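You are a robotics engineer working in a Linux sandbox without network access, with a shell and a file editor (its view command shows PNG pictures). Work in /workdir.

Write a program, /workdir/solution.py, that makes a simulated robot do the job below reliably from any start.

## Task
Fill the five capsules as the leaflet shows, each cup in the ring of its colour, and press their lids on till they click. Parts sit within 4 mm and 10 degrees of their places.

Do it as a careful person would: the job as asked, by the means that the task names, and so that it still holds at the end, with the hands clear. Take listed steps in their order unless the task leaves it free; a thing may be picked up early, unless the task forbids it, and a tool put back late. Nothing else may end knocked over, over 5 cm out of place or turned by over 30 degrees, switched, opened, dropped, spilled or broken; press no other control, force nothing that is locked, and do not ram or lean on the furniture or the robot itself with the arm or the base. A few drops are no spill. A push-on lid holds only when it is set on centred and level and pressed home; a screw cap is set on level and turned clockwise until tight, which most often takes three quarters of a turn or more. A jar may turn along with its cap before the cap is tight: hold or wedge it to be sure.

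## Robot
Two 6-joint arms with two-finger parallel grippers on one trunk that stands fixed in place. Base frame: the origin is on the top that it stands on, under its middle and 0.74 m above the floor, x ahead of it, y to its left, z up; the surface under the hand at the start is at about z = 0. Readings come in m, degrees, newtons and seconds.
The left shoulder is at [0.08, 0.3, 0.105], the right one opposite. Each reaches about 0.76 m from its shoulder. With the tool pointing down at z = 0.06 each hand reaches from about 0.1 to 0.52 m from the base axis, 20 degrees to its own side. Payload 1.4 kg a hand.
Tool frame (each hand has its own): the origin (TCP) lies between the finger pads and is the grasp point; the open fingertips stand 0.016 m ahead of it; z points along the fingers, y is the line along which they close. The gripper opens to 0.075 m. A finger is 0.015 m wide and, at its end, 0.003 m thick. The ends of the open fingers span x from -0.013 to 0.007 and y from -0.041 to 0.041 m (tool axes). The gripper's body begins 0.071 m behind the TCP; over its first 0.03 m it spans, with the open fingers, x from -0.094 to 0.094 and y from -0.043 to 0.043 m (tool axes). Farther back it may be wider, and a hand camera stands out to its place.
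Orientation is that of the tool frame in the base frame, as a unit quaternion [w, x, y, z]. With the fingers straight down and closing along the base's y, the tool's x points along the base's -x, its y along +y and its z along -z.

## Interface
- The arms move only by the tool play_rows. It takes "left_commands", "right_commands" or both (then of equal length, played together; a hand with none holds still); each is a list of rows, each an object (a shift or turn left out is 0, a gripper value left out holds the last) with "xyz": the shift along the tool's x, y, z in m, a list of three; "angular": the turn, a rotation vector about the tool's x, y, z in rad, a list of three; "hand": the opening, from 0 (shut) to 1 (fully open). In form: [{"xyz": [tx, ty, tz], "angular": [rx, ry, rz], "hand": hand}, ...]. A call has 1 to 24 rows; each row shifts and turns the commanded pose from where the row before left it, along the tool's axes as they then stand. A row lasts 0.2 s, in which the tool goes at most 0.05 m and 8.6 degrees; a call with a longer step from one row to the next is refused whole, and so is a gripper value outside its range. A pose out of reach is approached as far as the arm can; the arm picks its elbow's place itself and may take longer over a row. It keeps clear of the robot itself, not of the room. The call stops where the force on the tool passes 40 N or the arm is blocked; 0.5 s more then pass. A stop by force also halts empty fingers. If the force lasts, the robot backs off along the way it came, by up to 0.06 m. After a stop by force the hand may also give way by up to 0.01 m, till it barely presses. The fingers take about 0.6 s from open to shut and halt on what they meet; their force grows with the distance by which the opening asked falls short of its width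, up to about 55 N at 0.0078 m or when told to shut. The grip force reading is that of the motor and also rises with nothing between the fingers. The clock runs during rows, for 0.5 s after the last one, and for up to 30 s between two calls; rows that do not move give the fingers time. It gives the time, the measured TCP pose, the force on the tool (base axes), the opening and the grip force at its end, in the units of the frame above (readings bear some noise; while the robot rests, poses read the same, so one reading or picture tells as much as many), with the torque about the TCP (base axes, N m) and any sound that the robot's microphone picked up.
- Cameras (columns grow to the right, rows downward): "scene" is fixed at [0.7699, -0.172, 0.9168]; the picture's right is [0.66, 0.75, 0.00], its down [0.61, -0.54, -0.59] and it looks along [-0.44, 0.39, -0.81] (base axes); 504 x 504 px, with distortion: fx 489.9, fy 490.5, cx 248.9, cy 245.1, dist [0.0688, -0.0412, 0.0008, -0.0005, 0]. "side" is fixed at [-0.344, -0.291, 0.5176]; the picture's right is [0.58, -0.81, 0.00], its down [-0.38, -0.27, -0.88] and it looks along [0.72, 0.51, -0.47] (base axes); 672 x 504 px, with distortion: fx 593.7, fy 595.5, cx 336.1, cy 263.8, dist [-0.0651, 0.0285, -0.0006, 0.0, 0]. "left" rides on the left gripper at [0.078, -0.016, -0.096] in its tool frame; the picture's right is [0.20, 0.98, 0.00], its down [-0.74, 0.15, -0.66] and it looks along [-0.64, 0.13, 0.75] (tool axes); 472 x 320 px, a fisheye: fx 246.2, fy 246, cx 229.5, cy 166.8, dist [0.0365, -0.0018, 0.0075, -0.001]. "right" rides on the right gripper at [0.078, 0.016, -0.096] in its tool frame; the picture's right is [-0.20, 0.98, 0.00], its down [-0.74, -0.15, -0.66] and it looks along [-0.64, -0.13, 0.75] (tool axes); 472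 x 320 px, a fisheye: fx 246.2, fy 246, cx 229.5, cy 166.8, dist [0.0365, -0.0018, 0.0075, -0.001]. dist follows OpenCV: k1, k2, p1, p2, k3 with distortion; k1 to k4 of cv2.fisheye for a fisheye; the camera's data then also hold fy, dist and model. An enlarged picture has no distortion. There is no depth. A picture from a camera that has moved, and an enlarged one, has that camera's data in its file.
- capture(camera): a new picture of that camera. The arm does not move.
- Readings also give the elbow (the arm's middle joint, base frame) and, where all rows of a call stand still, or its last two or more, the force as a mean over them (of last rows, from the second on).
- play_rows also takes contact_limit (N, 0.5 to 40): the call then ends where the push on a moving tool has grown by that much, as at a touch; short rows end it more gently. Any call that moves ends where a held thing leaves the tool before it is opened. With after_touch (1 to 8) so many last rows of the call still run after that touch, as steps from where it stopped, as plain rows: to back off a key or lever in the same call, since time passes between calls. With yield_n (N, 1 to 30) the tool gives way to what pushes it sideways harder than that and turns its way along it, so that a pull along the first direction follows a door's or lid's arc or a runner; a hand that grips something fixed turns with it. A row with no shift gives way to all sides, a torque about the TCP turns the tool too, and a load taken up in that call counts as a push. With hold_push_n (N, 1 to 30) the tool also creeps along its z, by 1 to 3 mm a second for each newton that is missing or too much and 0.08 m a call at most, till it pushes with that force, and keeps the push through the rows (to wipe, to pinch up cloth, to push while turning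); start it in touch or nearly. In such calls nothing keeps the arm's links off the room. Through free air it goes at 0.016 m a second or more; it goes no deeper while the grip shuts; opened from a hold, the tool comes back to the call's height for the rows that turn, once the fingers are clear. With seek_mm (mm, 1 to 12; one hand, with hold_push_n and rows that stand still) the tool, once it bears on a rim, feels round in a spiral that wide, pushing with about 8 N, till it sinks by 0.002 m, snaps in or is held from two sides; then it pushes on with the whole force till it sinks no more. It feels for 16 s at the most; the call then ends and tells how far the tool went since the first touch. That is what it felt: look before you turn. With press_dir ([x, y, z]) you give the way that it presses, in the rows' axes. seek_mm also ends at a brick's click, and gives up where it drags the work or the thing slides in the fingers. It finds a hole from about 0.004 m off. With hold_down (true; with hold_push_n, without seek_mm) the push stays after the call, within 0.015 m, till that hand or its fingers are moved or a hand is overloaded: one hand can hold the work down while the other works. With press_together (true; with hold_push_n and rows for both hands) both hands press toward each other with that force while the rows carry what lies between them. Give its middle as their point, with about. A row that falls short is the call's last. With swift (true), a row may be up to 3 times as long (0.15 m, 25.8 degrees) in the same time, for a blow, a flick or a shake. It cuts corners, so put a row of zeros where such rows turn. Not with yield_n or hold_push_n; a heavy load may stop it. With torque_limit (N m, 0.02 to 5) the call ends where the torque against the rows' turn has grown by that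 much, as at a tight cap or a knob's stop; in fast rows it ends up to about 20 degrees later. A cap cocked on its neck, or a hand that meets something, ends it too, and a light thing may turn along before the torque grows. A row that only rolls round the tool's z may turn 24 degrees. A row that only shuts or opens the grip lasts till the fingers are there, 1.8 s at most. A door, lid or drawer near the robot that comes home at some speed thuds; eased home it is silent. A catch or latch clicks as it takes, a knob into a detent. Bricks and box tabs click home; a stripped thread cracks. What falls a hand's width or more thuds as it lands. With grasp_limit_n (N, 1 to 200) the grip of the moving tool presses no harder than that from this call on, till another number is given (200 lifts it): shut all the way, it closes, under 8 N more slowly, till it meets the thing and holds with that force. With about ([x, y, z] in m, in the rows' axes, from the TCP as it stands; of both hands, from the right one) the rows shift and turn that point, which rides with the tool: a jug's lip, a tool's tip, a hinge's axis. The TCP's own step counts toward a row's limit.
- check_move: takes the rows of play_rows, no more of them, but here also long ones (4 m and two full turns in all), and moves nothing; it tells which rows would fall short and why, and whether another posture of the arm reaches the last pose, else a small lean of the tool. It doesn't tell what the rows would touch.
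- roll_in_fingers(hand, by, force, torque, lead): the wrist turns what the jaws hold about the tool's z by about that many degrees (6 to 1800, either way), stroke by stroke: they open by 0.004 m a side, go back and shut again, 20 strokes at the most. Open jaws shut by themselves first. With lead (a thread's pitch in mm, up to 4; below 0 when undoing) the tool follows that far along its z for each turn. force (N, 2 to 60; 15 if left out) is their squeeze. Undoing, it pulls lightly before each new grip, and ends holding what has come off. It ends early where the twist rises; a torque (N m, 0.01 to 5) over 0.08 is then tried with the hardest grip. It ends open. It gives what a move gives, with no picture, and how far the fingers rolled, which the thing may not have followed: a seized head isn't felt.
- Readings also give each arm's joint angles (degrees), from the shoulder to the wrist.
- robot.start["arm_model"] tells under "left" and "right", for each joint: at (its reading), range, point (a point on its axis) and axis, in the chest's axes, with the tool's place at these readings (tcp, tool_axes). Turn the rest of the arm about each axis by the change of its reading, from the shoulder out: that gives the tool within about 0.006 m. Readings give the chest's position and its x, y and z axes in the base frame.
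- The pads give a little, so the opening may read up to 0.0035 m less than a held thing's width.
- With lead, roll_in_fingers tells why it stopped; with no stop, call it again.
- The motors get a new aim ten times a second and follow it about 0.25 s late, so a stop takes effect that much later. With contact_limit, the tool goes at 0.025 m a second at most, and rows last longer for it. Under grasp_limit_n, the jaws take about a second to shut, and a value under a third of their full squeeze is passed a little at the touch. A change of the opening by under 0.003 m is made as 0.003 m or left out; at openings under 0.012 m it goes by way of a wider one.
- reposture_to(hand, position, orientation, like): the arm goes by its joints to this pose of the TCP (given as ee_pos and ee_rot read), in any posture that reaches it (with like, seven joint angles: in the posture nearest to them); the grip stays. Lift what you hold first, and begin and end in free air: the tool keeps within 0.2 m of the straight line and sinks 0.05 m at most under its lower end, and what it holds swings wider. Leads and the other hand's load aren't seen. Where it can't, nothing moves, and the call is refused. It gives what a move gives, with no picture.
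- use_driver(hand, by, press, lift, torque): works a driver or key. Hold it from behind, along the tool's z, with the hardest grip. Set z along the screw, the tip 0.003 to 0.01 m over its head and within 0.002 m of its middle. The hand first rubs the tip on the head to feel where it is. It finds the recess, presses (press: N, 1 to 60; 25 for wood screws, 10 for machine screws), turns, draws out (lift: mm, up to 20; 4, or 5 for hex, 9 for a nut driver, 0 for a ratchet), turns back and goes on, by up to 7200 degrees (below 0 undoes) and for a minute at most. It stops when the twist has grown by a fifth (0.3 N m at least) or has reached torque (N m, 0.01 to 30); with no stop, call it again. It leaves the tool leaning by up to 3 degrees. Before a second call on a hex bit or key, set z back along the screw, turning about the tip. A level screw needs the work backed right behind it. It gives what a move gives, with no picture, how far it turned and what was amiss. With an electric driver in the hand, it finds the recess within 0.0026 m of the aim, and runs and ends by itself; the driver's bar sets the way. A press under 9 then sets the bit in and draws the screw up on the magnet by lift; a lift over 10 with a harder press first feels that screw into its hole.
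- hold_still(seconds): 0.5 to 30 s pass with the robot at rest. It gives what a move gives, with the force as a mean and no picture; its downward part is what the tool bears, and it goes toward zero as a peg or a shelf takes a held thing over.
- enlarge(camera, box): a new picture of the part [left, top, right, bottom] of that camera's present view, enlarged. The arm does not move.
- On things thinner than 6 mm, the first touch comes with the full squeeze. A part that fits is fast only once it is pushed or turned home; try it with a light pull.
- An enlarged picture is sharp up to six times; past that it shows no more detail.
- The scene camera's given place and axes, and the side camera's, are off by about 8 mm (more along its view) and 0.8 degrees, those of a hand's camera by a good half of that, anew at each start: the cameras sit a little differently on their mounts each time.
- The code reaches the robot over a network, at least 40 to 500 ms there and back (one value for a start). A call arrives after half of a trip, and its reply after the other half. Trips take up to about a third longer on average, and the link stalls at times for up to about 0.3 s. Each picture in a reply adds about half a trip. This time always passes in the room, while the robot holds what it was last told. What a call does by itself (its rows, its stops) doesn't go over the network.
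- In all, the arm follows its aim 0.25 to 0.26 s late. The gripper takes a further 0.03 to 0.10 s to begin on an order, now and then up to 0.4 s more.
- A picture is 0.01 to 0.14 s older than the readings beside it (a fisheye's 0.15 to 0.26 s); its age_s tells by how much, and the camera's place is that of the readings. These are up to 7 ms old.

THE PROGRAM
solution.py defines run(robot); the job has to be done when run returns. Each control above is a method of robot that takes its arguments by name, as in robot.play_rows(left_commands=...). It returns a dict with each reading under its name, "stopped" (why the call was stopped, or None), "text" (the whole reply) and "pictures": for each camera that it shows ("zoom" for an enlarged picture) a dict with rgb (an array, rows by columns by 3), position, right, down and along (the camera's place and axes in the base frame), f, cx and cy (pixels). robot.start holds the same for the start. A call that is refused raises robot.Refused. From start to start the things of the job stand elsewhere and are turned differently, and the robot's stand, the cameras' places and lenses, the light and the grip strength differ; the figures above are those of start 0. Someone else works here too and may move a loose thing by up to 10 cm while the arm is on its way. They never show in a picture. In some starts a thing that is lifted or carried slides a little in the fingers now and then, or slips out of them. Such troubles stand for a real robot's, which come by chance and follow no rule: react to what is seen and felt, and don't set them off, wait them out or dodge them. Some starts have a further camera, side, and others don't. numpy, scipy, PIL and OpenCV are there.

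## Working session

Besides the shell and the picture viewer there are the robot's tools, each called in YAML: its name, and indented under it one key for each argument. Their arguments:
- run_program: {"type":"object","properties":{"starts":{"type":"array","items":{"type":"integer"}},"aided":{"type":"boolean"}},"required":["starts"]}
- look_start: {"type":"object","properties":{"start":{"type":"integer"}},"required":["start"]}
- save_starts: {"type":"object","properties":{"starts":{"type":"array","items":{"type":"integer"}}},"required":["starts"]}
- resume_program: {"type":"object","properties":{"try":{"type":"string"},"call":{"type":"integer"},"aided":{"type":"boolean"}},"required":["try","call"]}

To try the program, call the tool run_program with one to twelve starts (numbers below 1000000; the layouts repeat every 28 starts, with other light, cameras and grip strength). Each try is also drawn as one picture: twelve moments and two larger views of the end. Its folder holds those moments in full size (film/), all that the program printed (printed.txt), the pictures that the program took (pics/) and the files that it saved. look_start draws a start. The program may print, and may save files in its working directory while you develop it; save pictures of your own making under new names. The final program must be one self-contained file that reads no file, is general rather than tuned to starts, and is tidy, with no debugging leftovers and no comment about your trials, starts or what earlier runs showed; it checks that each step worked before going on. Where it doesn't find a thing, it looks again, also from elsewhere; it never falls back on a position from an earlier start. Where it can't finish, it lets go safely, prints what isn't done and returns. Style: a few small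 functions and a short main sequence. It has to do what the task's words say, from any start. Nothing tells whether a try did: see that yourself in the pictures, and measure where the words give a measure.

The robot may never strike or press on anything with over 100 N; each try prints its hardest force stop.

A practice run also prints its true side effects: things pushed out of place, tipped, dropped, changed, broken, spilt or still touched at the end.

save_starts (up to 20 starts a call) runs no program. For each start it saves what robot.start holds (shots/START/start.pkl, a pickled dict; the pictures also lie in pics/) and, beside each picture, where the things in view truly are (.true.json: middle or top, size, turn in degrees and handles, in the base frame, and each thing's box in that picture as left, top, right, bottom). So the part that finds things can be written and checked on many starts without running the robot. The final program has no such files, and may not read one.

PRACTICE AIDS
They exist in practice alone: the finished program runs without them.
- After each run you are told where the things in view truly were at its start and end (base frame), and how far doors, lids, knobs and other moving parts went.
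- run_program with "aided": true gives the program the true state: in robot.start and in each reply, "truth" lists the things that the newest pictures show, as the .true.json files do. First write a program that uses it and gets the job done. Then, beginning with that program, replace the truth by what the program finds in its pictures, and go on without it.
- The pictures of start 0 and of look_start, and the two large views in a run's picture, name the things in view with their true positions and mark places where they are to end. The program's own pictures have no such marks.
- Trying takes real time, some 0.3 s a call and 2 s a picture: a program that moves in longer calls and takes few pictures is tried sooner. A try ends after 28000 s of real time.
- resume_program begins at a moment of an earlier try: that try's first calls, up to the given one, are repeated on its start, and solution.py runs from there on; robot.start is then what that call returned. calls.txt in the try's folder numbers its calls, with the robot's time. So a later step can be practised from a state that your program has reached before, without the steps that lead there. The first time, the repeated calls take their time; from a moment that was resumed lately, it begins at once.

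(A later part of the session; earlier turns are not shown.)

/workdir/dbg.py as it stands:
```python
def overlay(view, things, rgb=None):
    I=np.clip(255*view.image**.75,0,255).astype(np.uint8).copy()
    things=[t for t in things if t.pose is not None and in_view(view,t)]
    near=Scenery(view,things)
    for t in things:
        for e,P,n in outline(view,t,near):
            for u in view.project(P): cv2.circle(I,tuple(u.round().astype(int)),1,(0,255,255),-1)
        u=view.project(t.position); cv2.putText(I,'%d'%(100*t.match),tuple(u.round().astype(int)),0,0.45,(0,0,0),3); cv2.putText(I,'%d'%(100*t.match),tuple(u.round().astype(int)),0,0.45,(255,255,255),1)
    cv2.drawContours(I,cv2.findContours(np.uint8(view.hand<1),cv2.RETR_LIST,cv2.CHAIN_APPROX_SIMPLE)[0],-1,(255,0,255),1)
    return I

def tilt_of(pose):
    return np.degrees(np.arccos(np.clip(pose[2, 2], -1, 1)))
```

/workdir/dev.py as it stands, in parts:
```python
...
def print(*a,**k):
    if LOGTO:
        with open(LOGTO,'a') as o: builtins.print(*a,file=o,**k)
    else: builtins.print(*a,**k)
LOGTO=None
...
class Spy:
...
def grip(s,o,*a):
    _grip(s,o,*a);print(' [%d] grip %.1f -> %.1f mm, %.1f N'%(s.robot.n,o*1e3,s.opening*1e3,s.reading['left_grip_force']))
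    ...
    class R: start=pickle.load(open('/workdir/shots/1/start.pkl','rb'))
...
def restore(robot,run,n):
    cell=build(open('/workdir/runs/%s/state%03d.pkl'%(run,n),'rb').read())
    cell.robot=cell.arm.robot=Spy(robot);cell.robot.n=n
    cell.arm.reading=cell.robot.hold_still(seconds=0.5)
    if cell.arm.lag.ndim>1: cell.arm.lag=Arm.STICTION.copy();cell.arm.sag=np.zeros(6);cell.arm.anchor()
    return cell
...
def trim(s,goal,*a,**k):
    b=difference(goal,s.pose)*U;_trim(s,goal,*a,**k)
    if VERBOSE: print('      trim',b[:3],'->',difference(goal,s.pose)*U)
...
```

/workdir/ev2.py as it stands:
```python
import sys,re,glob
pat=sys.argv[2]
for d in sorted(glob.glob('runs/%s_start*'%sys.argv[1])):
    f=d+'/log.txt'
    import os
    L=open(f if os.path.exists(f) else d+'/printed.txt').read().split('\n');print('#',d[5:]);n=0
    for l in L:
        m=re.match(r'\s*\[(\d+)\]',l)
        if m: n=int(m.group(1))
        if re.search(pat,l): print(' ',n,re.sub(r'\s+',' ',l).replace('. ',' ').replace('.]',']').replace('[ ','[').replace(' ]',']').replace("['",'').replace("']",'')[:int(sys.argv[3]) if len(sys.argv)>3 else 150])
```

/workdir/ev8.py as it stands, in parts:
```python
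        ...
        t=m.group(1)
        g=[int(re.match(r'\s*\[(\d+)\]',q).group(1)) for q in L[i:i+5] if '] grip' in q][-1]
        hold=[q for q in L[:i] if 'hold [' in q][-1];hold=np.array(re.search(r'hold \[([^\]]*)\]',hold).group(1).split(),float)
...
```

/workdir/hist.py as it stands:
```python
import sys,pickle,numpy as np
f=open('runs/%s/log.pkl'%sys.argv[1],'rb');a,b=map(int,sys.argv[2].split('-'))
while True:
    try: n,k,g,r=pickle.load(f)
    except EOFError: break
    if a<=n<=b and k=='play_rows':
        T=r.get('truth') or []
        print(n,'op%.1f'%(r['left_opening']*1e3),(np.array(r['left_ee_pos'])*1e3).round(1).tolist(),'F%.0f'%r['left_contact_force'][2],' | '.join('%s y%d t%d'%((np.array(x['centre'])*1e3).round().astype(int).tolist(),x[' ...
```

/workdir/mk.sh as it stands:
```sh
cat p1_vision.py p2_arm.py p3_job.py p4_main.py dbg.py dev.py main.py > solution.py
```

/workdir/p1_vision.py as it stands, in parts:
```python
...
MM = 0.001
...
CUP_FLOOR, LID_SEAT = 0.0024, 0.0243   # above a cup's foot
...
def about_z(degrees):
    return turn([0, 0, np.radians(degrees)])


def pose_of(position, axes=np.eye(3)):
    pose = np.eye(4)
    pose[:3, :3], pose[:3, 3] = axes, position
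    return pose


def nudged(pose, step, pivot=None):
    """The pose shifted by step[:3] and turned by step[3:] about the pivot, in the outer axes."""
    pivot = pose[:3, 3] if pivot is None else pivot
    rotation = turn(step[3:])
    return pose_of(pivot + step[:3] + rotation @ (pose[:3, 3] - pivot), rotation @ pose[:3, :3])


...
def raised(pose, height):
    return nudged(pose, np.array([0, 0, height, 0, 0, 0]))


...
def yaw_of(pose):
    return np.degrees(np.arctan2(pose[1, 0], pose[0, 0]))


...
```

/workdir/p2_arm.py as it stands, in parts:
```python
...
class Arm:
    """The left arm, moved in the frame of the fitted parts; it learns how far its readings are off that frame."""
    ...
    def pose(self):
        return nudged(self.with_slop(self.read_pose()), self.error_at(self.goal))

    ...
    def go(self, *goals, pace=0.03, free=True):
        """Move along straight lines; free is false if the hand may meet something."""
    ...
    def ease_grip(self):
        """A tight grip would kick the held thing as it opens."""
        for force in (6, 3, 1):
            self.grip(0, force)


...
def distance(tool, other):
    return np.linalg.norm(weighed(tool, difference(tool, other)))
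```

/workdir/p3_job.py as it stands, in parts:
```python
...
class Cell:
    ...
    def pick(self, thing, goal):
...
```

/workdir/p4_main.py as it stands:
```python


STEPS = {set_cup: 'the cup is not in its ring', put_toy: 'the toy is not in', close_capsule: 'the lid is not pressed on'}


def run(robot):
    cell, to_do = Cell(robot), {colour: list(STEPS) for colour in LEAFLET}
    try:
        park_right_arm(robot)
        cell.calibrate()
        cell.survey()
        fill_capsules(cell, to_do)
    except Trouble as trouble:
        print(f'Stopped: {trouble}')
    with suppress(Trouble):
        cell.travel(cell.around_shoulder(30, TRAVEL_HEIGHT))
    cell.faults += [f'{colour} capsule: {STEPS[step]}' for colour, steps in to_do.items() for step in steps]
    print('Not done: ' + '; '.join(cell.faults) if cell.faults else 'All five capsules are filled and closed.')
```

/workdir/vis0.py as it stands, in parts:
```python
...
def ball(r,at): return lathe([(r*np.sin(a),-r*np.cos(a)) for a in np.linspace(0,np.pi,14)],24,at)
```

```bash
cd /workdir && export OMP_NUM_THREADS=1; sed -i 's/L\[i:i+5\] if/L[i:i+2] if/' ev8.py; rm -rf runs/040_start48; python ev8.py 039,040; python ev9.py 040 | sed 's/(+0,+0)/  .    /g'; python ev2.py 040 "^(set_cup|put_toy|close_caps|TROUBLE|Stopped)|TEXT.*(leant|stopped|thud)" 120; sed -n '/== put_toy red/,/== put_toy yellow/p' runs/040_start52/log.txt | cut -c1-170
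```

```text
duck
   039_28  op 17.4>20.4 z 64.4 drop 14.7 hold [ 2.3  0.5 21.1] tips 20.0  off x+0.7 y+0.7 | after x+1.4 y+0.1 cup moved +1 +0 +0
   039_29  op 17.3>20.2 z 61.8 drop 15.7 hold [ 2.6  0.5 21. ] tips 21.0  off x+2.1 y+0.8 | after x+2.1 y+0.8 cup moved +0 +0 +0
   039_34  op 17.3>20.3 z 68.0 drop 15.7 hold [ 2.4  0.7 21.5] tips 21.4  off x+0.8 y+0.6 | after x+0.2 y+1.4 cup moved -1 -1 +0
   039_36  op 17.5>20.3 z 67.5 drop 14.7 hold [ 2.7  0.5 20.7] tips 19.8  off x+0.7 y+0.7 | after x+0.7 y+0.7 cup moved +0 +0 +0
   039_38  op 17.3>20.4 z 70.7 drop 14.7 hold [ 2.9  0.4 20.4] tips 19.6  off x+1.6 y+1.2 | after x+2.2 y+0.4 cup moved +0 +0 +0
   039_40  op 17.2>20.0 z 71.4 drop 14.7 hold [ 3.7  0.4 21.7] tips 21.0  off x+0.0 y+1.4 | after x+0.0 y+1.4 cup moved +0 +0 +0
   039_41  op 17.5>20.3 z 64.0 drop 13.7 hold [ 3.4  0.6 21.4] tips 19.7  off x+0.0 y+0.0 | after x-0.7 y+0.7 cup moved -1 +0 +0
   039_44  op 17.3>20.2 z 65.0 drop 14.7 hold [ 2.3  0.7 21.7] tips 20.6  off x+0.6 y+0.8 | after x+0.6 y+0.8 cup moved +0 +0 +0
   040_34  op 17.3>20.3 z 66.1 drop 13.7 hold [ 3.1  0.7 20.9] tips 19.1  off x+0.2 y+1.4 | after x+0.2 y+1.4 cup moved +0 +0 +0
   040_45  op 17.3>20.4 z 64.3 drop 12.7 hold [ 4.4  0.6 21.7] tips 19.3  off x-0.7 y+0.7 | after x-0.7 y+0.7 cup moved +0 +0 +0
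   040_46  op 17.3>20.3 z 62.9 drop 13.7 hold [ 3.7  0.6 22.2] tips 20.5  off x+0.7 y+0.7 | after x+0.7 y+0.7 cup moved +0 +0 +0
   040_47  op 17.3>20.4 z 67.2 drop 13.7 hold [ 3.7  0.7 20.8] tips 19.2  off x+0.8 y+0.6 | after x+0.8 y+0.6 cup moved +0 +0 +0
   040_51  op 17.5>20.4 z 69.5 drop 13.7 hold [ 3.2  0.6 20.7] tips 18.9  off x+1.4 y-0.1 | after x+0.7 y+0.7 cup moved +0 +0 +0
   040_52  op 17.1>20.3 z 64.0 drop 14.7 hold [ 2.7  0.6 21.2] tips 20.2  off x+1.4 y+1.4 | after x+1.4 y+1.4 cup moved +0 +0 +0
   040_53  op 17.4>20.4 z 67.3 drop 13.7 hold [ 2.4  0.8 21.2] tips 19.1  off x+0.1 y+1.4 | after x+0.8 y+2.1 cup moved +0 +0 +0
die
   039_28  op 17.5>20.6 z 59.4 drop -0.3 hold [ 5.6  0.1 28.6] tips 13.2  off x-0.7 y-0.7 | after x+0.7 y-0.7 cup moved +1 -2 +1
   039_29  op 17.6>20.5 z 54.7 drop  0.7 hold [ 4.7  0.3 28.3] tips 13.6  off x+0.0 y+0.0 | after x-0.7 y+0.7 cup moved +0 +0 +0
   039_36  op 17.5>20.6 z 65.4 drop  1.7 hold [ 5.2 -0.  28.8] tips 15.2  off x-0.7 y-0.7 | after x-0.7 y-0.7 cup moved +0 +0 +0
   039_38  op 17.5>20.6 z 67.8 drop  0.7 hold [ 5.2  0.2 28.8] tips 14.2  off x+1.4 y-0.1 | after x+0.7 y-0.7 cup moved +0 +1 +0
   039_40  op 17.6>20.8 z 67.1 drop -0.3 hold [ 5.7 -0.1 29.6] tips 14.2  off x+0.7 y+0.7 | after x+0.0 y+0.0 cup moved +0 +0 +0
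   039_41  op 17.5>20.6 z 59.6 drop -0.3 hold [ 6.1  0.  29. ] tips 13.7  off x+0.7 y-0.7 | after x+1.4 y+0.0 cup moved +0 +1 +0
   039_44  op 17.6>20.5 z 59.6 drop -0.3 hold [ 5.7 -0.  29. ] tips 13.6  off x+0.0 y+0.0 | after x+0.6 y+0.8 cup moved +0 +0 +1
   040_34  op 17.5>20.5 z 66.8 drop  4.7 hold [ 5.3 -0.  28.8] tips 18.3  off x+0.8 y+0.6 | after x+0.8 y+0.6 cup moved +0 +0 +0
   040_45  op 17.7>20.7 z 63.0 drop  3.7 hold [ 5.4  0.2 28.1] tips 16.6  off x+1.4 y-0.0 | after x+0.7 y+0.7 cup moved +0 +0 +0
   040_46  op 17.5>20.5 z 62.6 drop  3.7 hold [ 5.2  0.5 30.8] tips 19.1  off x+1.4 y-0.0 | after x+1.4 y-0.0 cup moved +0 +0 +0
   040_47  op 17.6>20.6 z 69.2 drop  6.7 hold [ 5.9 -0.  27.8] tips 19.5  off x+0.1 y+1.4 | after x-0.7 y+0.8 cup moved +0 +0 +0
   040_51  op 17.6>20.6 z 69.9 drop  4.7 hold [ 5.3  0.2 28.1] tips 17.6  off x+0.0 y+1.4 | after x-0.7 y+0.7 cup moved +0 +0 +0
   040_52  op 17.8>20.6 z 62.8 drop  4.7 hold [ 5.   0.3 28. ] tips 17.4  off x+1.4 y+0.0 | after x+1.4 y+0.0 cup moved +0 +0 +0
   040_53  op 17.7>20.7 z 66.1 drop  3.7 hold [ 5.3  0.2 28.5] tips 17.0  off x+1.4 y-0.0 | after x+1.4 y-0.0 cup moved +0 +0 +0
car
   039_28  op 12.6>15.6 z 58.0 drop -0.3 hold [ 6.  -0.3 27.5] tips 12.3  off x+0.7 y-0.7 | after x+0.7 y+0.7 cup moved +0 +0 +1
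   039_29  op 12.6>15.5 z 57.4 drop  1.7 hold [ 5.6 -0.3 26.8] tips 13.5  off x+1.4 y+0.1 | after x+0.7 y+0.7 cup moved -1 +0 +0
   039_36  op 12.6>15.4 z 61.3 drop -0.3 hold [ 6.9 -0.1 28. ] tips 13.1  off x+0.0 y+0.0 | after x+0.0 y+0.0 cup moved +1 +0 +1
   039_38  op 12.5>15.6 z 62.2 drop  0.7 hold [ 6.  -0.2 26.7] tips 12.5  off x+0.8 y+0.6 | after x+0.8 y+0.6 cup moved +0 +0 +0
   039_40  op 12.4>15.6 z 60.9 drop -0.3 hold [ 5.9 -0.1 26.2] tips 11.0  off x+0.0 y+0.0 | after x+0.7 y+0.7 cup moved +0 +0 +1
   039_41  op 12.6>15.4 z 56.9 drop -0.3 hold [ 6.5 -0.2 26.5] tips 11.5  off x+0.0 y+0.0 | after x+0.7 y+0.7 cup moved +0 +1 +1
   039_44  op 12.5>15.4 z 57.6 drop -0.3 hold [ 6.7  0.1 27.1] tips 12.2  off x+1.4 y+0.1 | after x+2.0 y+0.9 cup moved +0 +0 +1
   040_34  op 12.5>15.5 z 58.0 drop -0.3 hold [ 5.9  0.3 26.6] tips 11.4  off x+0.0 y+0.0 | after x+0.8 y+0.6 cup moved +0 +0 +1
   040_45  op 12.6>15.6 z 57.2 drop -0.3 hold [ 6.   0.3 27.4] tips 12.2  off x+0.0 y+0.0 | after x+0.8 y+0.7 cup moved +0 +0 +1
   040_46  op 12.5>15.5 z 57.0 drop  0.7 hold [ 6.5 -0.  26.2] tips 12.2  off x-0.7 y+0.7 | after x-0.7 y+0.7 cup moved +0 +0 +0
   040_47  op 12.5>15.5 z 61.3 drop -0.3 hold [ 7.3 -0.1 27.5] tips 12.7  off x+0.0 y+0.0 | after x+0.0 y+0.0 cup moved +0 +0 +1
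   040_51  op 11.6>15.1 z 63.6 drop -0.3 hold [ 7.  -0.1 28.5] tips 13.6  off x+0.7 y-0.8 | after x+0.7 y-0.8 cup moved +0 +0 +1
   040_52  op 12.6>15.7 z 58.3 drop -0.3 hold [ 6.4  0.1 27.9] tips 12.8  off x+0.0 y+0.0 | after x+0.7 y+2.1 cup moved +0 +0 +1
   040_53  op 11.4>14.4 z 61.2 drop -0.3 hold [ 6.5 -0.3 28.1] tips 13.0  off x+0.0 y+0.0 | after x-0.7 y+0.7 cup moved +0 +0 +1
star
   039_28  op 24.0>25.0 z 77.1 drop 22.4 hold [ 3.5 -1.4 24.3] tips 31.1  off x+0.0 y+0.0 | after x+0.0 y+0.0 cup moved +0 +0 +0
   039_29  op 23.8>28.1 z 70.8 drop 23.4 hold [ 2.5 -1.1 23. ] tips 30.6  off x-1.3 y-0.4 | after x-1.3 y-0.4 cup moved +0 +0 +0
   039_36  op 24.1>26.9 z 80.1 drop 22.4 hold [ 4.5 -1.1 24. ] tips 31.2  off x-0.4 y-0.9 | after x+0.0 y+0.0 cup moved +0 +0 +0
   039_38  op 24.0>27.8 z 84.8 drop 23.4 hold [ 3.7 -1.1 24.7] tips 32.6  off x+0.0 y+0.0 | after x+0.0 y+0.0 cup moved +0 +0 +0
   039_40  op 24.0>26.8 z 81.2 drop 22.4 hold [ 3.4 -1.3 23. ] tips 29.9  off x-1.3 y-0.5 | after x-1.3 y-0.5 cup moved +0 +0 +0
   039_41  op 24.1>28.0 z 76.7 drop 22.4 hold [ 3.4 -1.2 24.4] tips 31.2  off x-2.2 y+0.0 | after x-2.2 y+0.0 cup moved +0 +0 +0
   039_44  op 24.0>28.2 z 77.5 drop 25.4 hold [ 3.5 -1.1 23.5] tips 33.4  off x-0.4 y-0.9 | after x-0.4 y-0.9 cup moved +0 +0 +0
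   040_34  op 23.9>25.0 z 80.0 drop 23.4 hold [ 3.7 -1.1 24. ] tips 31.9  off x-0.5 y-0.8 | after x-0.5 y-0.8 cup moved +0 +0 +0
   040_45  op 24.1>27.9 z 76.8 drop 22.4 hold [ 3.9 -1.2 24.6] tips 31.5  off x-1.4 y-0.4 | after x-1.4 y-0.4 cup moved +0 +0 +0
   040_46  op 24.0>25.0 z 74.3 drop 22.4 hold [ 3.6 -1.1 23.6] tips 30.5  off x-1.3 y-0.4 | after x-1.3 y-0.4 cup moved +0 +0 +0
   040_47  op 23.9>27.4 z 79.5 drop 22.4 hold [ 4.3 -1.3 23.7] tips 30.8  off x-0.9 y+0.5 | after x-1.7 y+1.0 cup moved +0 +0 +0
   040_51  op 24.1>28.1 z 81.9 drop 22.4 hold [ 2.8 -1.3 24.2] tips 30.8  off x-0.9 y+0.4 | after x-0.9 y+0.4 cup moved +0 +0 +0
   040_52  op 23.8>24.8 z 75.0 drop 22.4 hold [ 3.2 -1.3 23.4] tips 30.2  off x-0.4 y-0.9 | after x+0.0 y+0.0 cup moved +0 +0 +0
   040_53  op 24.0>27.9 z 79.7 drop 23.4 hold [ 3.7 -1.1 24.1] tips 32.0  off x+0.0 y+0.0 | after x+0.0 y+0.0 cup moved +0 +0 +0
ball
   039_28  op 22.9>24.8 z 78.2 drop 24.5 hold [ 3.5 -0.2 23.9] tips 32.8  off x+0.5 y-0.9 | after x+0.5 y-0.9 cup moved +0 +0 +0
   039_29  op 23.0>27.0 z 71.6 drop 24.5 hold [ 6.3  0.  24.7] tips 34.6  off x+1.4 y-0.3 | after x+1.4 y-0.3 cup moved +0 +0 +0
   039_36  op 23.1>26.9 z 81.4 drop 23.5 hold [ 4.2  0.1 24.2] tips 32.4  off x+0.8 y+0.6 | after x+0.8 y+0.6 cup moved +0 +0 +0
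   039_38  op 23.0>24.0 z 84.3 drop 22.5 hold [ 3.6  0.  23.9] tips 30.9  off x+0.9 y+0.5 | after x+0.9 y+0.5 cup moved +0 +0 +0
   039_40  op 23.2>27.2 z 83.1 drop 23.5 hold [ 3.4 -0.  22.8] tips 30.8  off x+0.9 y+0.5 | after x+0.9 y+0.5 cup moved +0 +0 +0
   039_41  op 23.1>26.9 z 76.9 drop 23.5 hold [ 4.4 -0.  24.4] tips 32.6  off x+0.0 y+0.0 | after x+0.0 y+0.0 cup moved +0 +0 +0
   039_44  op 23.0>26.9 z 75.0 drop 23.5 hold [ 3.8 -0.1 23.1] tips 31.2  off x+0.0 y+0.0 | after x+0.0 y+0.0 cup moved +0 +0 +0
   040_34  op 23.0>27.0 z 80.5 drop 24.5 hold [ 3.7  0.1 23.1] tips 32.2  off x-0.5 y+0.9 | after x-0.5 y+0.9 cup moved +0 +0 +0
   040_45  op 23.1>26.9 z 77.1 drop 24.5 hold [ 3.9  0.1 23.1] tips 32.2  off x+0.0 y+0.0 | after x+0.0 y+0.0 cup moved +0 +0 +0
   040_46  op 23.0>27.0 z 73.4 drop 22.5 hold [ 5.1  0.2 24.7] tips 32.1  off x+0.0 y+0.0 | after x+0.8 y+0.5 cup moved +0 +0 +0
   040_47  op 23.0>26.0 z 77.7 drop 23.5 hold [ 2.6  0.1 21.5] tips 29.3  off x+0.9 y+0.5 | after x+2.2 y+0.1 cup moved +2 +0 +0
   040_51  op 23.0>27.0 z 83.4 drop 23.5 hold [ 3.2 -0.1 23.7] tips 31.6  off x+0.9 y+0.5 | after x+0.9 y+0.5 cup moved +0 +0 +0
   040_52  op 22.7>25.9 z 78.1 drop 24.5 hold [ 4.4  0.1 23.9] tips 33.2  off x+2.2 y+0.2 | after x+6.9 y-1.6 cup moved +0 +0 +0
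   040_53  op 22.8>24.0 z 81.4 drop 23.5 hold [ 4.1  0.  25.1] tips 33.2  off x+0.0 y+0.0 | after x-0.5 y+0.9 cup moved +0 +0 +0
040_34  green  lid z 73>71>66 off (+1,+0)>(+1,+0) t1>0 cup   .     y+0| toy (+1,-1) land   .     drop   .     press   .     snap   .     end   .     
040_34  pink   lid z 75>72>66 off (+0,-1)>  .     t1>0 cup   .     y+0| toy (-1,+0) land   .     drop   .     press   .     snap   .     end   .     
040_34  blue   lid z 77>73>66 off (-1,+0)>(-1,+1) t2>0 cup   .     y+0| toy (+0,-1) land   .     drop   .     press (+1,-1) snap (+0,+1) end   .     
040_34  red    lid z 74>72>66 off (-1,+1)>(+1,+0) t1>0 cup   .     y+0| toy (+1,+0) land   .     drop   .     press   .     snap   .     end   .     
040_34  yellow lid z 75>72>66 off (-1,-1)>(-1,+0) t2>0 cup   .     y+0| toy   .     land   .     drop   .     press (+0,-1) snap (+0,+1) end   .     
040_45  green  lid z 75>73>66 off (+0,+1)>  .     t1>0 cup   .     y+0| toy (+1,+0) land   .     drop   .     press   .     snap   .     end   .     
040_45  pink   lid z 74>72>66 off (-2,-1)>(-1,+0) t1>0 cup   .     y+0| toy (-1,+1) land   .     drop   .     press   .     snap   .     end   .     
040_45  blue   lid z 75>72>66 off   .    >  .     t1>0 cup   .     y+0| toy (+0,-1) land   .     drop   .     press   .     snap   .     end   .     
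040_45  red    lid z 75>73>66 off (+1,+0)>(+0,-1) t1>0 cup   .     y+0| toy (+1,-1) land   .     drop   .     press   .     snap (+0,+1) end   .     
040_45  yellow lid z 71>71>66 off   .    >  .     t2>0 cup   .     y+0| toy (-1,+0) land   .     drop   .     press   .     snap (+0,+1) end (+0,-1) 
040_46  green  lid z 74>71>66 off   .    >  .     t1>0 cup   .     y+0| toy (+0,-1) land   .     drop   .     press (+1,+0) snap   .     end (-1,+0) 
040_46  pink   lid z 72>72>66 off (+2,+0)>  .     t1>0 cup   .     y+0| toy (-2,+2) land   .     drop (+1,-1) press   .     snap   .     end   .     
040_46  blue   lid z 73>73>66 off   .    >(+0,-1) t1>0 cup   .     y+0| toy (+1,+0) land   .     drop   .     press   .     snap   .     end   .     
040_46  red    lid z 73>72>66 off (+1,-1)>(+1,-1) t1>0 cup   .     y+0| toy (+2,-1) land   .     drop   .     press   .     snap   .     end   .     
040_46  yellow lid z 75>72>66 off (+0,-2)>(+1,-1) t1>0 cup   .     y+0| toy (-1,+0) land   .     drop   .     press   .     snap   .     end   .     
040_47  green  lid z 72>72>66 off (+1,-1)>(+1,-1) t1>0 cup   .     y+1| toy (+0,-1) land   .     drop (+1,+0) press   .     snap   .     end   .     
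040_47  pink   lid z 76>72>66 off (-1,-1)>  .     t1>0 cup   .     y+0| toy (+0,-1) land   .     drop   .     press (+0,+1) snap   .     end   .     
040_47  blue   lid z 75>73>66 off (-1,+0)>(+1,+0) t1>0 cup   .     y+0| toy (+1,+0) land   .     drop   .     press   .     snap (+0,+1) end (+0,-1) 
040_47  red    lid z 76>71>66 off (-3,+0)>(-2,+0) t4>0 cup   .     y+0| toy (-1,-1) land   .     drop   .     press   .     snap   .     end (+0,+1) 
040_47  yellow lid z 74>71>66 off   .    >(+1,+0) t1>0 cup   .     y+0| toy (-1,+1) land   .     drop   .     press (-1,+0) snap (+1,+0) end (-1,+0) 
040_51  green  lid z 75>71>66 off (+0,-1)>(+0,-1) t3>0 cup   .     y+0| toy (+0,-1) land   .     drop   .     press   .     snap   .     end   .     
040_51  pink   lid z 75>72>66 off (-1,-1)>(-1,+0) t1>0 cup   .     y+0| toy (-1,+0) land   .     drop   .     press (+1,+0) snap   .     end   .     
040_51  blue   lid z 73>72>66 off (+1,+0)>(+1,+0) t1>0 cup   .     y+0| toy   .     land   .     drop   .     press   .     snap   .     end   .     
040_51  red    lid z 75>71>66 off (+0,-1)>(+0,+1) t0>0 cup   .     y+0| toy (+1,-1) land   .     drop   .     press (-1,+0) snap   .     end   .     
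040_51  yellow lid z 72>72>66 off (+0,-1)>  .     t1>0 cup   .     y+0| toy (-2,+0) land   .     drop   .     press (+1,+0) snap   .     end   .     
040_52  green  lid z 71>71>66 off (+1,+0)>(+1,+0) t1>0 cup   .     y+0| toy (+0,-2) land   .     drop   .     press   .     snap (-1,+0) end (+1,+1) 
040_52  pink   lid z 75>72>66 off (+0,-1)>(+0,-1) t1>0 cup   .     y+0| toy (-1,+1) land   .     drop   .     press (+0,+1) snap   .     end   .     
040_52  blue   lid z 72>72>66 off (+0,-1)>(+0,-1) t2>0 cup   .     y+0| toy (+1,-2) land   .     drop   .     press   .     snap   .     end (+0,+1) 
040_52  red    lid z 76>71>66 off (+0,-1)>(+0,-1) t1>0 cup   .     y+0| toy (+0,-1) land   .     drop   .     press (+0,+1) snap   .     end   .     
040_52  yellow lid z 73>73>66 off (-2,+2)>(+0,+1) t1>0 cup   .     y+0| toy (-4,+5) land   .     drop   .     press (-1,+0) snap (+1,+0) end   .     
040_53  green  lid z 69>73>66 off   .    >(+0,-1) t0>0 cup   .     y+0| toy (+0,-2) land   .     drop   .     press (+1,+0) snap   .     end   .     
040_53  pink   lid z 75>73>66 off (-1,-2)>(+0,-1) t1>0 cup   .     y+0| toy (-1,+0) land   .     drop   .     press   .     snap   .     end   .     
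040_53  blue   lid z 75>72>66 off (-1,-2)>  .     t1>0 cup   .     y+0| toy (+1,+0) land   .     drop   .     press   .     snap (+0,-1) end   .     
040_53  red    lid z 74>73>66 off (-1,+0)>(+0,-1) t1>0 cup   .     y+0| toy (+1,-1) land   .     drop   .     press   .     snap (+0,+1) end   .     
040_53  yellow lid z 72>72>66 off (+1,+0)>  .     t1>0 cup   .     y+0| toy   .     land   .     drop   .     press   .     snap   .     end (+0,-1) 
# 040_start34
  49 set_cup, green: a part has moved
  49 TROUBLE call 49 held None tool [525 369.7 59.8] opening 0.0592
# 040_start45
# 040_start46
# 040_start47
  47 set_cup, green: a part has moved
  47 TROUBLE call 47 held None tool [534.4 367.4 61.3] opening 0.06
# 040_start51
# 040_start52
# 040_start53
== put_toy red True: call 358, t=646
 [359] grip 35.0 -> 34.7 mm, 0.0 N
 [362] look 0.1s miss [ 0.6  0.  -3.2  0.1  0.1 -0.2] jump [ 0.4 -0.3 -0.1 -0.  -0.   0. ]   
 [364] look 0.1s miss [-0.5 -0.2 -1.8 -0.2  0.2 -0.5] jump [ 0.1 -0.5  0.8  0.1  0.1  0. ]   
 [370] look 0.1s miss [ 1.5 -0.7  0.4  0.4  0.3 -0.5] jump [-0.4  1.2 -0.  -0.3 -0.1  0. ]   
 [374] look 0.1s miss [-0.  -0.1  0.1  0.6  0.5 -0.9] jump [-0.1 -0.3  0.  -0.  -0.   0. ]   
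 [375] grip 0.0 -> 22.7 mm, 12.6 N
 [376] look 0.1s miss [ 0.  -0.3 -0.1 -0.  -0.  -0. ] jump [-0. -0.  0.  0.  0.  0.]   
 [379] look 0.2s miss [ 0.7  0.5 -1.7  0.6  0.5  0. ] jump [-1.1 -0.   0.  -0.1  0.1 -0.3] hold [ 4.4  0.2 23.9 -0.5  0.6] m0.72  
 [384] look 0.2s miss [-0.1  0.1 -0.7 -0.   0.3  0.5] jump [-0.   0.6 -0.3  0.  -0.   0.2] hold [ 4.4  0.1 23.9 -0.3 -0. ] m0.87  
 [386] look 0.2s miss [-0.4  0.6  1.6 -0.3 -0.4 -0.1] jump [-0.1 -0.5  0.   0.   0.  -0.1] hold [ 4.4  0.1 23.9  0.4 -0.3] m0.87  
 [391] look 0.2s miss [-0.8  0.2 -0.8 -0.3  0.1  0.6] jump [ 0.1  0.1  0.1  0.  -0.   0.1] hold [ 4.4  0.1 23.9 -0.1 -0.3] m0.87  
 [393] grip 0.0 -> 22.7 mm, 7.6 N
 [394] grip 0.0 -> 22.7 mm, 7.4 N
 [395] grip 0.0 -> 22.7 mm, 5.8 N
   release ball est [ 0.9 -0.1 23.8  0.3 -0.1  0. ] true ['[321. 140.  67.] y-166 t0']
 [396] grip 25.9 -> 25.9 mm, 0.1 N
 [398] grip 21.9 -> 19.9 mm, 0.2 N
 [399] grip 23.9 -> 23.8 mm, 0.1 N
 [402] look 0.2s miss [-0.7  2.3 -1.1  0.2  0.2 -0.3] jump [-0.  -1.6  0.2 -0.3 -0.1  0.1]   
   inspect ball [-4.3  4.6 -0.  -0.  -0.  -1. ] m1.00 s1.00
   TRUE  bouncy ball [318. 144.  43.] y-164 t28
== put_toy yellow True: call 403, t=725
```

```bash
cd /workdir && export OMP_NUM_THREADS=1; for t in "green:pink" "blue:red" "pink:blue" "red:yellow"; do a=${t%:*}; b=${t#*:}; echo "## after $a"; for d in runs/039* runs/040*; do sed -n "/== put_toy $a/,/== put_toy $b/p" $d/log.txt | grep "grip 0.0" | sed 's/.*-> //; s/ mm,//' | tr '\n' '|'; echo " ${d#runs/}"; done; done
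```

```text
## after green
17.3 13.6 N|17.5 7.1 N|17.5 6.9 N|17.5 5.6 N| 039_start28
17.3 13.8 N|17.3 6.3 N|17.3 6.7 N|17.6 5.3 N| 039_start29
 039_start34
17.1 13.3 N|17.5 7.2 N|17.5 7.5 N|17.5 5.9 N| 039_start36
17.3 13.1 N|17.3 6.2 N|17.5 7.0 N|17.5 5.1 N| 039_start38
17.2 14.4 N|17.6 7.3 N|17.6 7.3 N|17.6 5.7 N| 039_start40
17.1 13.0 N|17.5 6.7 N|17.5 6.7 N|17.5 5.5 N| 039_start41
17.3 14.0 N|17.6 6.8 N|17.6 6.5 N|17.6 5.4 N| 039_start44
17.3 13.1 N|17.5 7.1 N|17.5 6.9 N|17.5 5.7 N| 040_start34
17.3 12.7 N|17.3 6.7 N|17.3 6.8 N|17.7 5.1 N| 040_start45
17.5 12.6 N|17.5 6.8 N|17.5 6.9 N|17.5 5.1 N| 040_start46
17.2 13.7 N|17.5 7.9 N|17.5 8.0 N|17.6 6.1 N| 040_start47
17.2 13.7 N|17.5 7.0 N|17.5 6.6 N|17.6 4.7 N| 040_start51
17.5 15.2 N|17.8 7.5 N|17.8 7.5 N|17.8 5.4 N| 040_start52
17.1 14.5 N|17.4 7.8 N|17.4 7.8 N|17.7 6.2 N| 040_start53
## after blue
23.7 13.6 N|23.8 7.1 N|23.8 6.9 N|24.0 5.3 N| 039_start28
23.8 13.9 N|23.8 6.3 N|23.8 7.1 N|23.8 5.7 N| 039_start29
 039_start34
23.8 14.4 N|24.1 7.1 N|24.1 6.9 N|24.1 5.9 N| 039_start36
23.5 14.6 N|24.0 6.5 N|24.0 7.3 N|24.0 5.4 N| 039_start38
23.6 13.3 N|24.0 7.3 N|24.0 7.2 N|24.0 5.7 N| 039_start40
23.8 12.1 N|23.8 6.5 N|23.8 6.6 N|24.1 5.6 N| 039_start41
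23.7 12.9 N|24.0 6.4 N|24.0 6.5 N|24.0 5.6 N| 039_start44
23.7 13.4 N|23.9 6.8 N|23.9 7.0 N|23.9 4.9 N| 040_start34
23.5 12.1 N|23.8 6.5 N|23.8 6.8 N|24.1 5.3 N| 040_start45
23.8 12.8 N|24.0 6.5 N|24.0 6.8 N|24.0 5.2 N| 040_start46
23.6 13.3 N|23.9 6.9 N|23.9 7.1 N|23.9 5.9 N| 040_start47
23.7 11.7 N|23.9 6.2 N|23.9 6.2 N|24.1 5.0 N| 040_start51
23.8 13.7 N|23.8 6.8 N|23.8 6.4 N|23.8 5.8 N| 040_start52
23.7 15.9 N|23.7 7.7 N|23.7 7.4 N|24.0 6.8 N| 040_start53
## after pink
12.6 4.0 N|12.6 3.6 N|12.6 4.1 N|12.6 3.6 N| 039_start28
12.2 6.2 N|12.2 6.2 N|12.2 6.8 N|12.6 5.2 N| 039_start29
 039_start34
12.3 8.4 N|12.3 8.0 N|12.3 6.1 N|12.6 5.3 N| 039_start36
12.5 5.8 N|12.5 6.2 N|12.5 6.4 N|12.5 4.9 N| 039_start38
12.4 6.5 N|12.4 7.0 N|12.4 6.3 N|12.4 6.1 N| 039_start40
12.3 6.6 N|12.3 6.4 N|12.3 6.6 N|12.6 5.9 N| 039_start41
12.5 6.3 N|12.5 6.4 N|12.5 6.6 N|12.5 4.9 N| 039_start44
12.3 6.0 N|12.3 6.3 N|12.3 6.1 N|12.5 5.6 N| 040_start34
12.6 5.5 N|12.6 5.5 N|12.6 6.0 N|12.6 4.8 N| 040_start45
12.5 6.4 N|12.5 6.1 N|12.5 5.8 N|12.5 5.6 N| 040_start46
12.4 6.9 N|12.4 6.7 N|12.4 6.7 N|12.5 5.6 N| 040_start47
11.5 4.0 N|11.6 5.3 N|11.6 4.8 N|11.6 5.1 N| 040_start51
12.3 6.8 N|12.6 4.3 N|12.6 4.7 N|12.6 5.0 N| 040_start52
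11.7 7.4 N|11.7 6.4 N|11.7 6.5 N|11.4 6.2 N| 040_start53
## after red
22.6 11.7 N|22.9 6.5 N|22.9 6.5 N|22.9 5.4 N| 039_start28
22.7 13.1 N|23.0 7.1 N|23.0 6.8 N|23.0 5.3 N| 039_start29
 039_start34
22.7 12.3 N|22.7 6.6 N|22.7 6.3 N|23.1 5.5 N| 039_start36
22.8 12.4 N|22.8 6.5 N|22.8 6.3 N|23.0 5.4 N| 039_start38
22.8 13.4 N|22.8 7.1 N|22.8 6.7 N|23.2 6.1 N| 039_start40
22.7 15.0 N|22.7 7.0 N|22.7 7.7 N|23.1 5.6 N| 039_start41
22.7 12.0 N|23.0 6.3 N|23.0 6.0 N|23.0 4.9 N| 039_start44
22.6 14.2 N|22.9 7.4 N|22.9 6.9 N|23.0 5.6 N| 040_start34
22.8 11.4 N|22.8 5.8 N|22.8 6.0 N|23.1 5.0 N| 040_start45
22.7 11.9 N|23.0 6.5 N|23.0 6.0 N|23.0 5.3 N| 040_start46
22.7 13.7 N|22.9 6.8 N|22.9 6.8 N|23.0 5.3 N| 040_start47
22.7 13.3 N|23.0 5.9 N|23.0 6.1 N|23.0 5.4 N| 040_start51
22.7 12.6 N|22.7 7.6 N|22.7 7.4 N|22.7 5.8 N| 040_start52
22.8 13.6 N|22.8 7.5 N|22.8 7.0 N|22.8 6.1 N| 040_start53
```

```bash
cd /workdir && export OMP_NUM_THREADS=1; python hist.py 040_start52 386-401 ball yellow_cup; python hist.py 040_start51 236-262 duck green_cup | tail -14;  python hist.py 040_start47 385-402 ball yellow_cup
```

```text
387 op22.7 [319.9, 140.6, 78.9] F0 [323, 139, 68] y-166 t0 | [323, 139, 43] y-174 t0
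388 op22.7 [319.5, 141.1, 74.7] F-1 [322, 140, 64] y-166 t1 | [323, 139, 43] y-174 t0
389 op22.7 [320.1, 140.9, 78.0] F-1 [323, 139, 67] y-166 t0 | [323, 139, 43] y-174 t0
390 op22.7 [320.1, 140.9, 77.8] F-0 [323, 139, 67] y-166 t0 | [323, 139, 43] y-174 t0
392 op22.7 [318.8, 141.6, 77.9] F-1 [321, 140, 67] y-166 t0 | [323, 139, 43] y-174 t0
393 op22.7 [318.8, 141.5, 77.9] F0 [321, 140, 67] y-166 t0 | [323, 139, 43] y-174 t0
394 op22.7 [318.9, 141.5, 78.0] F-1 [321, 140, 67] y-166 t0 | [323, 139, 43] y-174 t0
395 op22.7 [318.8, 141.3, 78.0] F-1 [321, 140, 67] y-166 t0 | [323, 139, 43] y-174 t0
396 op25.9 [318.9, 141.3, 78.1] F-0 [318, 144, 43] y-164 t28 | [323, 139, 43] y-174 t0
397 op25.9 [319.2, 142.9, 87.6] F0 [318, 144, 43] y-164 t28 | [323, 139, 43] y-174 t0
398 op19.9 [319.1, 142.9, 87.6] F0 [318, 144, 43] y-164 t28 | [323, 139, 43] y-174 t0
399 op23.8 [319.1, 142.8, 87.6] F0 [318, 144, 43] y-164 t28 | [323, 139, 43] y-174 t0
400 op23.8 [318.4, 143.9, 111.5] F-1 [318, 144, 43] y-164 t28 | [323, 139, 43] y-174 t0
401 op23.8 [353.9, 119.5, 119.2] F-1 [318, 144, 43] y-164 t28 | [323, 139, 43] y-174 t0
244 op17.2 [435.9, 158.2, 69.4] F-0 [437, 167, 56] y-128 t3 | [438, 168, 43] y-157 t0
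246 op17.2 [436.1, 158.1, 69.4] F-0 [437, 167, 56] y-127 t3 | [438, 168, 43] y-157 t0
247 op17.5 [436.1, 158.0, 69.4] F-0 [437, 167, 56] y-127 t3 | [438, 168, 43] y-157 t0
248 op17.5 [436.1, 158.0, 69.5] F-1 [437, 167, 56] y-127 t3 | [438, 168, 43] y-157 t0
249 op17.5 [436.1, 158.0, 69.5] F0 [437, 167, 56] y-127 t3 | [438, 168, 43] y-157 t0
250 op20.4 [436.2, 157.9, 69.5] F0 [438, 167, 42] y-128 t0 | [438, 168, 43] y-158 t0
251 op20.4 [435.8, 158.1, 78.3] F-0 [438, 167, 42] y-128 t0 | [438, 168, 43] y-158 t0
252 op16.5 [435.9, 158.1, 78.3] F-0 [438, 167, 42] y-128 t0 | [438, 168, 43] y-158 t0
253 op20.4 [435.9, 158.1, 78.3] F-0 [438, 167, 42] y-128 t0 | [438, 168, 43] y-158 t0
254 op20.4 [435.0, 158.6, 103.7] F-1 [438, 167, 42] y-128 t0 | [438, 168, 43] y-158 t0
255 op20.4 [474.2, 150.3, 122.7] F0 [438, 167, 42] y-128 t0 | [438, 168, 43] y-158 t0
258 op28.6 [474.2, 150.0, 122.9] F1 [438, 167, 42] y-128 t0 | [438, 168, 43] y-158 t0
260 op28.6 [276.5, -9.0, 138.9] F-1 [438, 167, 42] y-128 t0 | [438, 168, 43] y-158 t0
262 op28.6 [275.9, -9.1, 53.0] F-1 [438, 167, 42] y-128 t0 | [438, 168, 43] y-158 t0
386 op22.7 [313.1, 137.4, 76.0] F-0 [319, 140, 64] y-171 t0 | [321, 139, 43] y-167 t0
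388 op22.7 [314.8, 136.8, 82.3] F-0 [320, 139, 71] y-172 t1 | [321, 139, 43] y-167 t0
389 op22.7 [314.2, 137.4, 75.6] F-0 [320, 140, 64] y-172 t0 | [321, 139, 43] y-167 t0
390 op22.7 [314.8, 137.0, 81.6] F-0 [320, 139, 70] y-172 t1 | [321, 139, 43] y-167 t0
391 op22.7 [313.9, 136.7, 75.9] F0 [320, 139, 64] y-171 t0 | [321, 139, 43] y-167 t0
393 op22.7 [314.5, 136.5, 81.5] F1 [320, 139, 70] y-171 t1 | [321, 139, 43] y-167 t0
394 op22.7 [314.2, 137.0, 77.4] F-0 [320, 140, 66] y-172 t0 | [321, 139, 43] y-167 t0
396 op22.7 [314.0, 136.6, 77.4] F0 [320, 139, 66] y-171 t0 | [321, 139, 43] y-167 t0
397 op22.9 [314.1, 136.8, 77.3] F-1 [320, 139, 66] y-171 t0 | [321, 139, 43] y-167 t0
398 op22.9 [314.1, 136.8, 77.3] F0 [320, 139, 66] y-171 t0 | [321, 139, 43] y-167 t0
399 op23.0 [314.1, 136.7, 77.4] F-2 [320, 139, 66] y-171 t0 | [321, 139, 43] y-167 t0
400 op26.0 [314.2, 136.4, 77.7] F0 [321, 139, 43] y-167 t1 | [323, 138, 43] y-164 t1
401 op26.0 [313.3, 137.5, 87.3] F-1 [321, 140, 42] y-165 t0 | [323, 139, 43] y-163 t0
402 op22.0 [313.4, 137.6, 87.3] F-1 [321, 140, 42] y-165 t0 | [323, 139, 43] y-163 t0
```

```bash
cd /workdir && export OMP_NUM_THREADS=1; sed -n 385,400p runs/040_start52/calls.txt | cut -c1-200; cat > solution.py <<'EOF'
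def show(r,tag):
    print(tag,round(r['left_opening']*1e3,1),r['left_grip_force'],[(x['name'][:6],x['centre'],x['tilt']) for x in r['truth'] if 'ball' in x['name'] or x['name'].startswith('yellow')])
def run(robot):
    r=robot.hold_still(seconds=0.5);show(r,'a')
    r=robot.play_rows(left_commands=[{'hand':0.0259/0.075},{}],grasp_limit_n=1);show(r,'b')
EOF
```

```text
385 697.4 s play_rows
386 697.8 s enlarge
387 700.1 s play_rows
388 702.1 s play_rows
389 704.1 s play_rows
390 706.0 s play_rows
391 706.4 s enlarge
392 708.7 s play_rows
393 710.0 s play_rows
394 711.4 s play_rows
395 713.2 s play_rows
396 714.5 s play_rows
397 717.1 s play_rows
398 718.4 s play_rows
399 719.7 s play_rows
400 722.3 s play_rows
```

resume_program:
  try: "040_start52"
  call: 395
  aided: true

```text
start 52: the program ran to its end; ended at 716 s after 2 calls; force stops 0; side effects: none; picture: runs/041_start52/film.png
truly, at the start (base frame, m): capsule holder middle [0.368, 0.141, 0.024], turned -135.0 degrees; green capsule cup middle [0.54, 0.367, 0.021], turned -135.0 degrees; toy duck middle [0.549, 0.269, 0.017], turned -135.0 degrees; pink capsule cup middle [0.637, 0.357, 0.021], turned -135.0 degrees; toy die middle [0.284, 0.004, 0.015], turned -135.0 degrees; blue capsule cup middle [0.583, 0.411, 0.021], turned -135.0 degrees; toy car middle [0.506, 0.226, 0.014], turned -135.0 degrees; red capsule cup middle [0.452, 0.279, 0.021], turned -135.0 degrees; star eraser middle [0.241, -0.041, 0.014], turned -135.0 degrees; yellow capsule cup middle [0.496, 0.323, 0.021], turned -135.0 degrees; bouncy ball middle [0.593, 0.313, 0.017], turned -135.0 degrees; clear capsule lid middle [0.152, -0.128, 0.019], turned -135.0 degrees; clear capsule lid middle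 [0.23, 0.057, 0.019], turned -135.0 degrees; clear capsule lid middle [0.186, 0.013, 0.019], turned -135.0 degrees; clear capsule lid middle [0.142, -0.03, 0.019], turned -135.0 degrees; clear capsule lid middle [0.098, -0.074, 0.019], turned -135.0 degrees
truly, at the end (base frame, m): capsule holder middle [0.368, 0.141, 0.024], turned -135.0 degrees; green capsule cup middle [0.438, 0.167, 0.043], turned -165.0 degrees; toy duck middle [0.438, 0.165, 0.042], turned -137.0 degrees; pink capsule cup middle [0.39, 0.12, 0.043], turned -161.0 degrees; toy die middle [0.389, 0.121, 0.04], turned -132.0 degrees; blue capsule cup middle [0.341, 0.072, 0.043], turned 164.0 degrees; toy car middle [0.342, 0.07, 0.039], turned -134.0 degrees; red capsule cup middle [0.369, 0.186, 0.043], turned -161.0 degrees; star eraser middle [0.369, 0.186, 0.039], turned -137.0 degrees; yellow capsule cup middle [0.323, 0.139, 0.043], turned -174.0 degrees; bouncy ball middle [0.321, 0.14, 0.042], turned -166.0 degrees; clear capsule lid middle [0.152, -0.128, 0.019], turned -135.0 degrees; clear capsule lid middle [0.23, 0.057, 0.019], turned -135.0 degrees; clear capsule lid middle [0.186, 0.013, 0.019], turned -135.0 degrees; clear capsule lid middle [0.142, -0.03, 0.019], turned -135.0 degrees; clear capsule lid middle [0.098, -0.074, 0.019], turned -135.0 degrees
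a 22.7 6.1 [('yellow', [0.323, 0.139, 0.043], 0), ('bouncy', [0.321, 0.14, 0.067], 0)]
b 25.9 0.2 [('yellow', [0.323, 0.139, 0.043], 0), ('bouncy', [0.321, 0.14, 0.042], 0)]
```

```bash
cd /workdir && export OMP_NUM_THREADS=1; cat > main.py <<'EOF'

def run(robot):
    global LOGTO;LOGTO='log.txt'
    cell=restore(robot,'040_start52',358);arm=cell.arm;R=cell.robot;ball=cell.toys['yellow'];cup=cell.cups['yellow']
    def tb():
        x=next(x for x in R.truth if 'ball' in x['name']);return np.array(x['centre']),x['tilt'],x['yaw']
    cell.pick(ball,lambda:pose_of(cup.position+(0,0,CUP_FLOOR),about_z(yaw_of(ball.place))))
    home=arm.pose.copy();b0=tb()[0];ax=about_z(yaw_of(home))
    Arm.grip=_grip
    arm.ease_grip();arm.grip(.035,1)
    out={}
    for k in range(120):
        v='ABCDEF'[k%6]
        b=tb()[0]
        if abs(b[2]-b0[2])>.003 or np.linalg.norm(b-b0)>.03: builtins.print('lost',b);break
        t=nudged(home,np.r_[(b-b0)[:2],0,0,0,0]);arm.go(t,pace=.01)
        if distance(t,arm.pose)>1.5*MM: arm.trim(t)
        arm.grip(0,{'B':2,'F':4}.get(v,15));o0=arm.opening
        arm.go(raised(home,.023),pace=.015)
        if v in 'ACDE': arm.ease_grip()
        if v=='F': arm.grip(0,1)
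        if v=='D': R.hold_still(seconds=1)
        o1=arm.opening;f1=arm.reading['left_grip_force'];p=tb()
        if v=='E': arm.grip(o1+.0006,1);o2=arm.opening;m=tb()
        arm.grip(arm.opening+(.011 if v=='C' else .0032),1);o3=arm.opening;q=tb()
        arm.grip(.035,1)
        d=(q[0]-p[0])@ax*1e3
        print(v,'op %.1f %.1f %.1f f%.1f'%(o0*1e3,o1*1e3,o3*1e3,f1),'d',d,'tilt',p[1],q[1],'yaw',p[2],q[2],('E %.1f z%.0f'%(o2*1e3,m[0][2]*1e3) if v=='E' else ''))
        out.setdefault(v,[]).append(round(float(np.hypot(*d[:2])),1))
    for v in out: builtins.print(v,sorted(out[v]))
EOF
sh mk.sh
```

```text
(no output)
```

resume_program:
  try: "040_start52"
  call: 358
  aided: true

```text
start 52: the program ran to its end; ended at 1245 s after 320 calls; force stops 0; side effects: none; picture: runs/042_start52/film.png
truly, at the start (base frame, m): capsule holder middle [0.368, 0.141, 0.024], turned -135.0 degrees; green capsule cup middle [0.54, 0.367, 0.021], turned -135.0 degrees; toy duck middle [0.549, 0.269, 0.017], turned -135.0 degrees; pink capsule cup middle [0.637, 0.357, 0.021], turned -135.0 degrees; toy die middle [0.284, 0.004, 0.015], turned -135.0 degrees; blue capsule cup middle [0.583, 0.411, 0.021], turned -135.0 degrees; toy car middle [0.506, 0.226, 0.014], turned -135.0 degrees; red capsule cup middle [0.452, 0.279, 0.021], turned -135.0 degrees; star eraser middle [0.241, -0.041, 0.014], turned -135.0 degrees; yellow capsule cup middle [0.496, 0.323, 0.021], turned -135.0 degrees; bouncy ball middle [0.593, 0.313, 0.017], turned -135.0 degrees; clear capsule lid middle [0.152, -0.128, 0.019], turned -135.0 degrees; clear capsule lid middle [0.23, 0.057, 0.019], turned -135.0 degrees; clear capsule lid middle [0.186, 0.013, 0.019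], turned -135.0 degrees; clear capsule lid middle [0.142, -0.03, 0.019], turned -135.0 degrees; clear capsule lid middle [0.098, -0.074, 0.019], turned -135.0 degrees
truly, at the end (base frame, m): capsule holder middle [0.368, 0.141, 0.024], turned -135.0 degrees; green capsule cup middle [0.438, 0.167, 0.043], turned -165.0 degrees; toy duck middle [0.438, 0.165, 0.042], turned -137.0 degrees; pink capsule cup middle [0.39, 0.12, 0.043], turned -161.0 degrees; toy die middle [0.389, 0.121, 0.04], turned -132.0 degrees; blue capsule cup middle [0.341, 0.072, 0.043], turned 164.0 degrees; toy car middle [0.342, 0.07, 0.039], turned -134.0 degrees; red capsule cup middle [0.369, 0.186, 0.043], turned -161.0 degrees; star eraser middle [0.369, 0.186, 0.039], turned -137.0 degrees; yellow capsule cup middle [0.323, 0.139, 0.043], turned -174.0 degrees; bouncy ball middle [0.615, 0.35, 0.017], turned 171.0 degrees; clear capsule lid middle [0.152, -0.128, 0.019], turned -135.0 degrees; clear capsule lid middle [0.23, 0.057, 0.019], turned -135.0 degrees; clear capsule lid middle [0.186, 0.013, 0.019], turned -135.0 degrees; clear capsule lid middle [0.142, -0.03, 0.019], turned -135.0 degrees; clear capsule lid middle [0.098, -0.074, 0.019], turned -135.0 degrees
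lost [0.6 0.3 0. ]
A [0.0, 0.0, 0.0, 0.0, 0.0, 1.0, 42.5]
B [0.0, 0.0, 0.0, 0.0, 1.0, 1.0]
C [0.0, 0.0, 0.0, 1.0, 1.0, 20.9]
D [0.0, 0.0, 0.0, 0.0, 1.0, 14.9]
E [0.0, 0.0, 0.0, 0.0, 0.0, 0.0]
F [0.0, 0.0, 0.0, 0.0, 1.0, 1.0]
```

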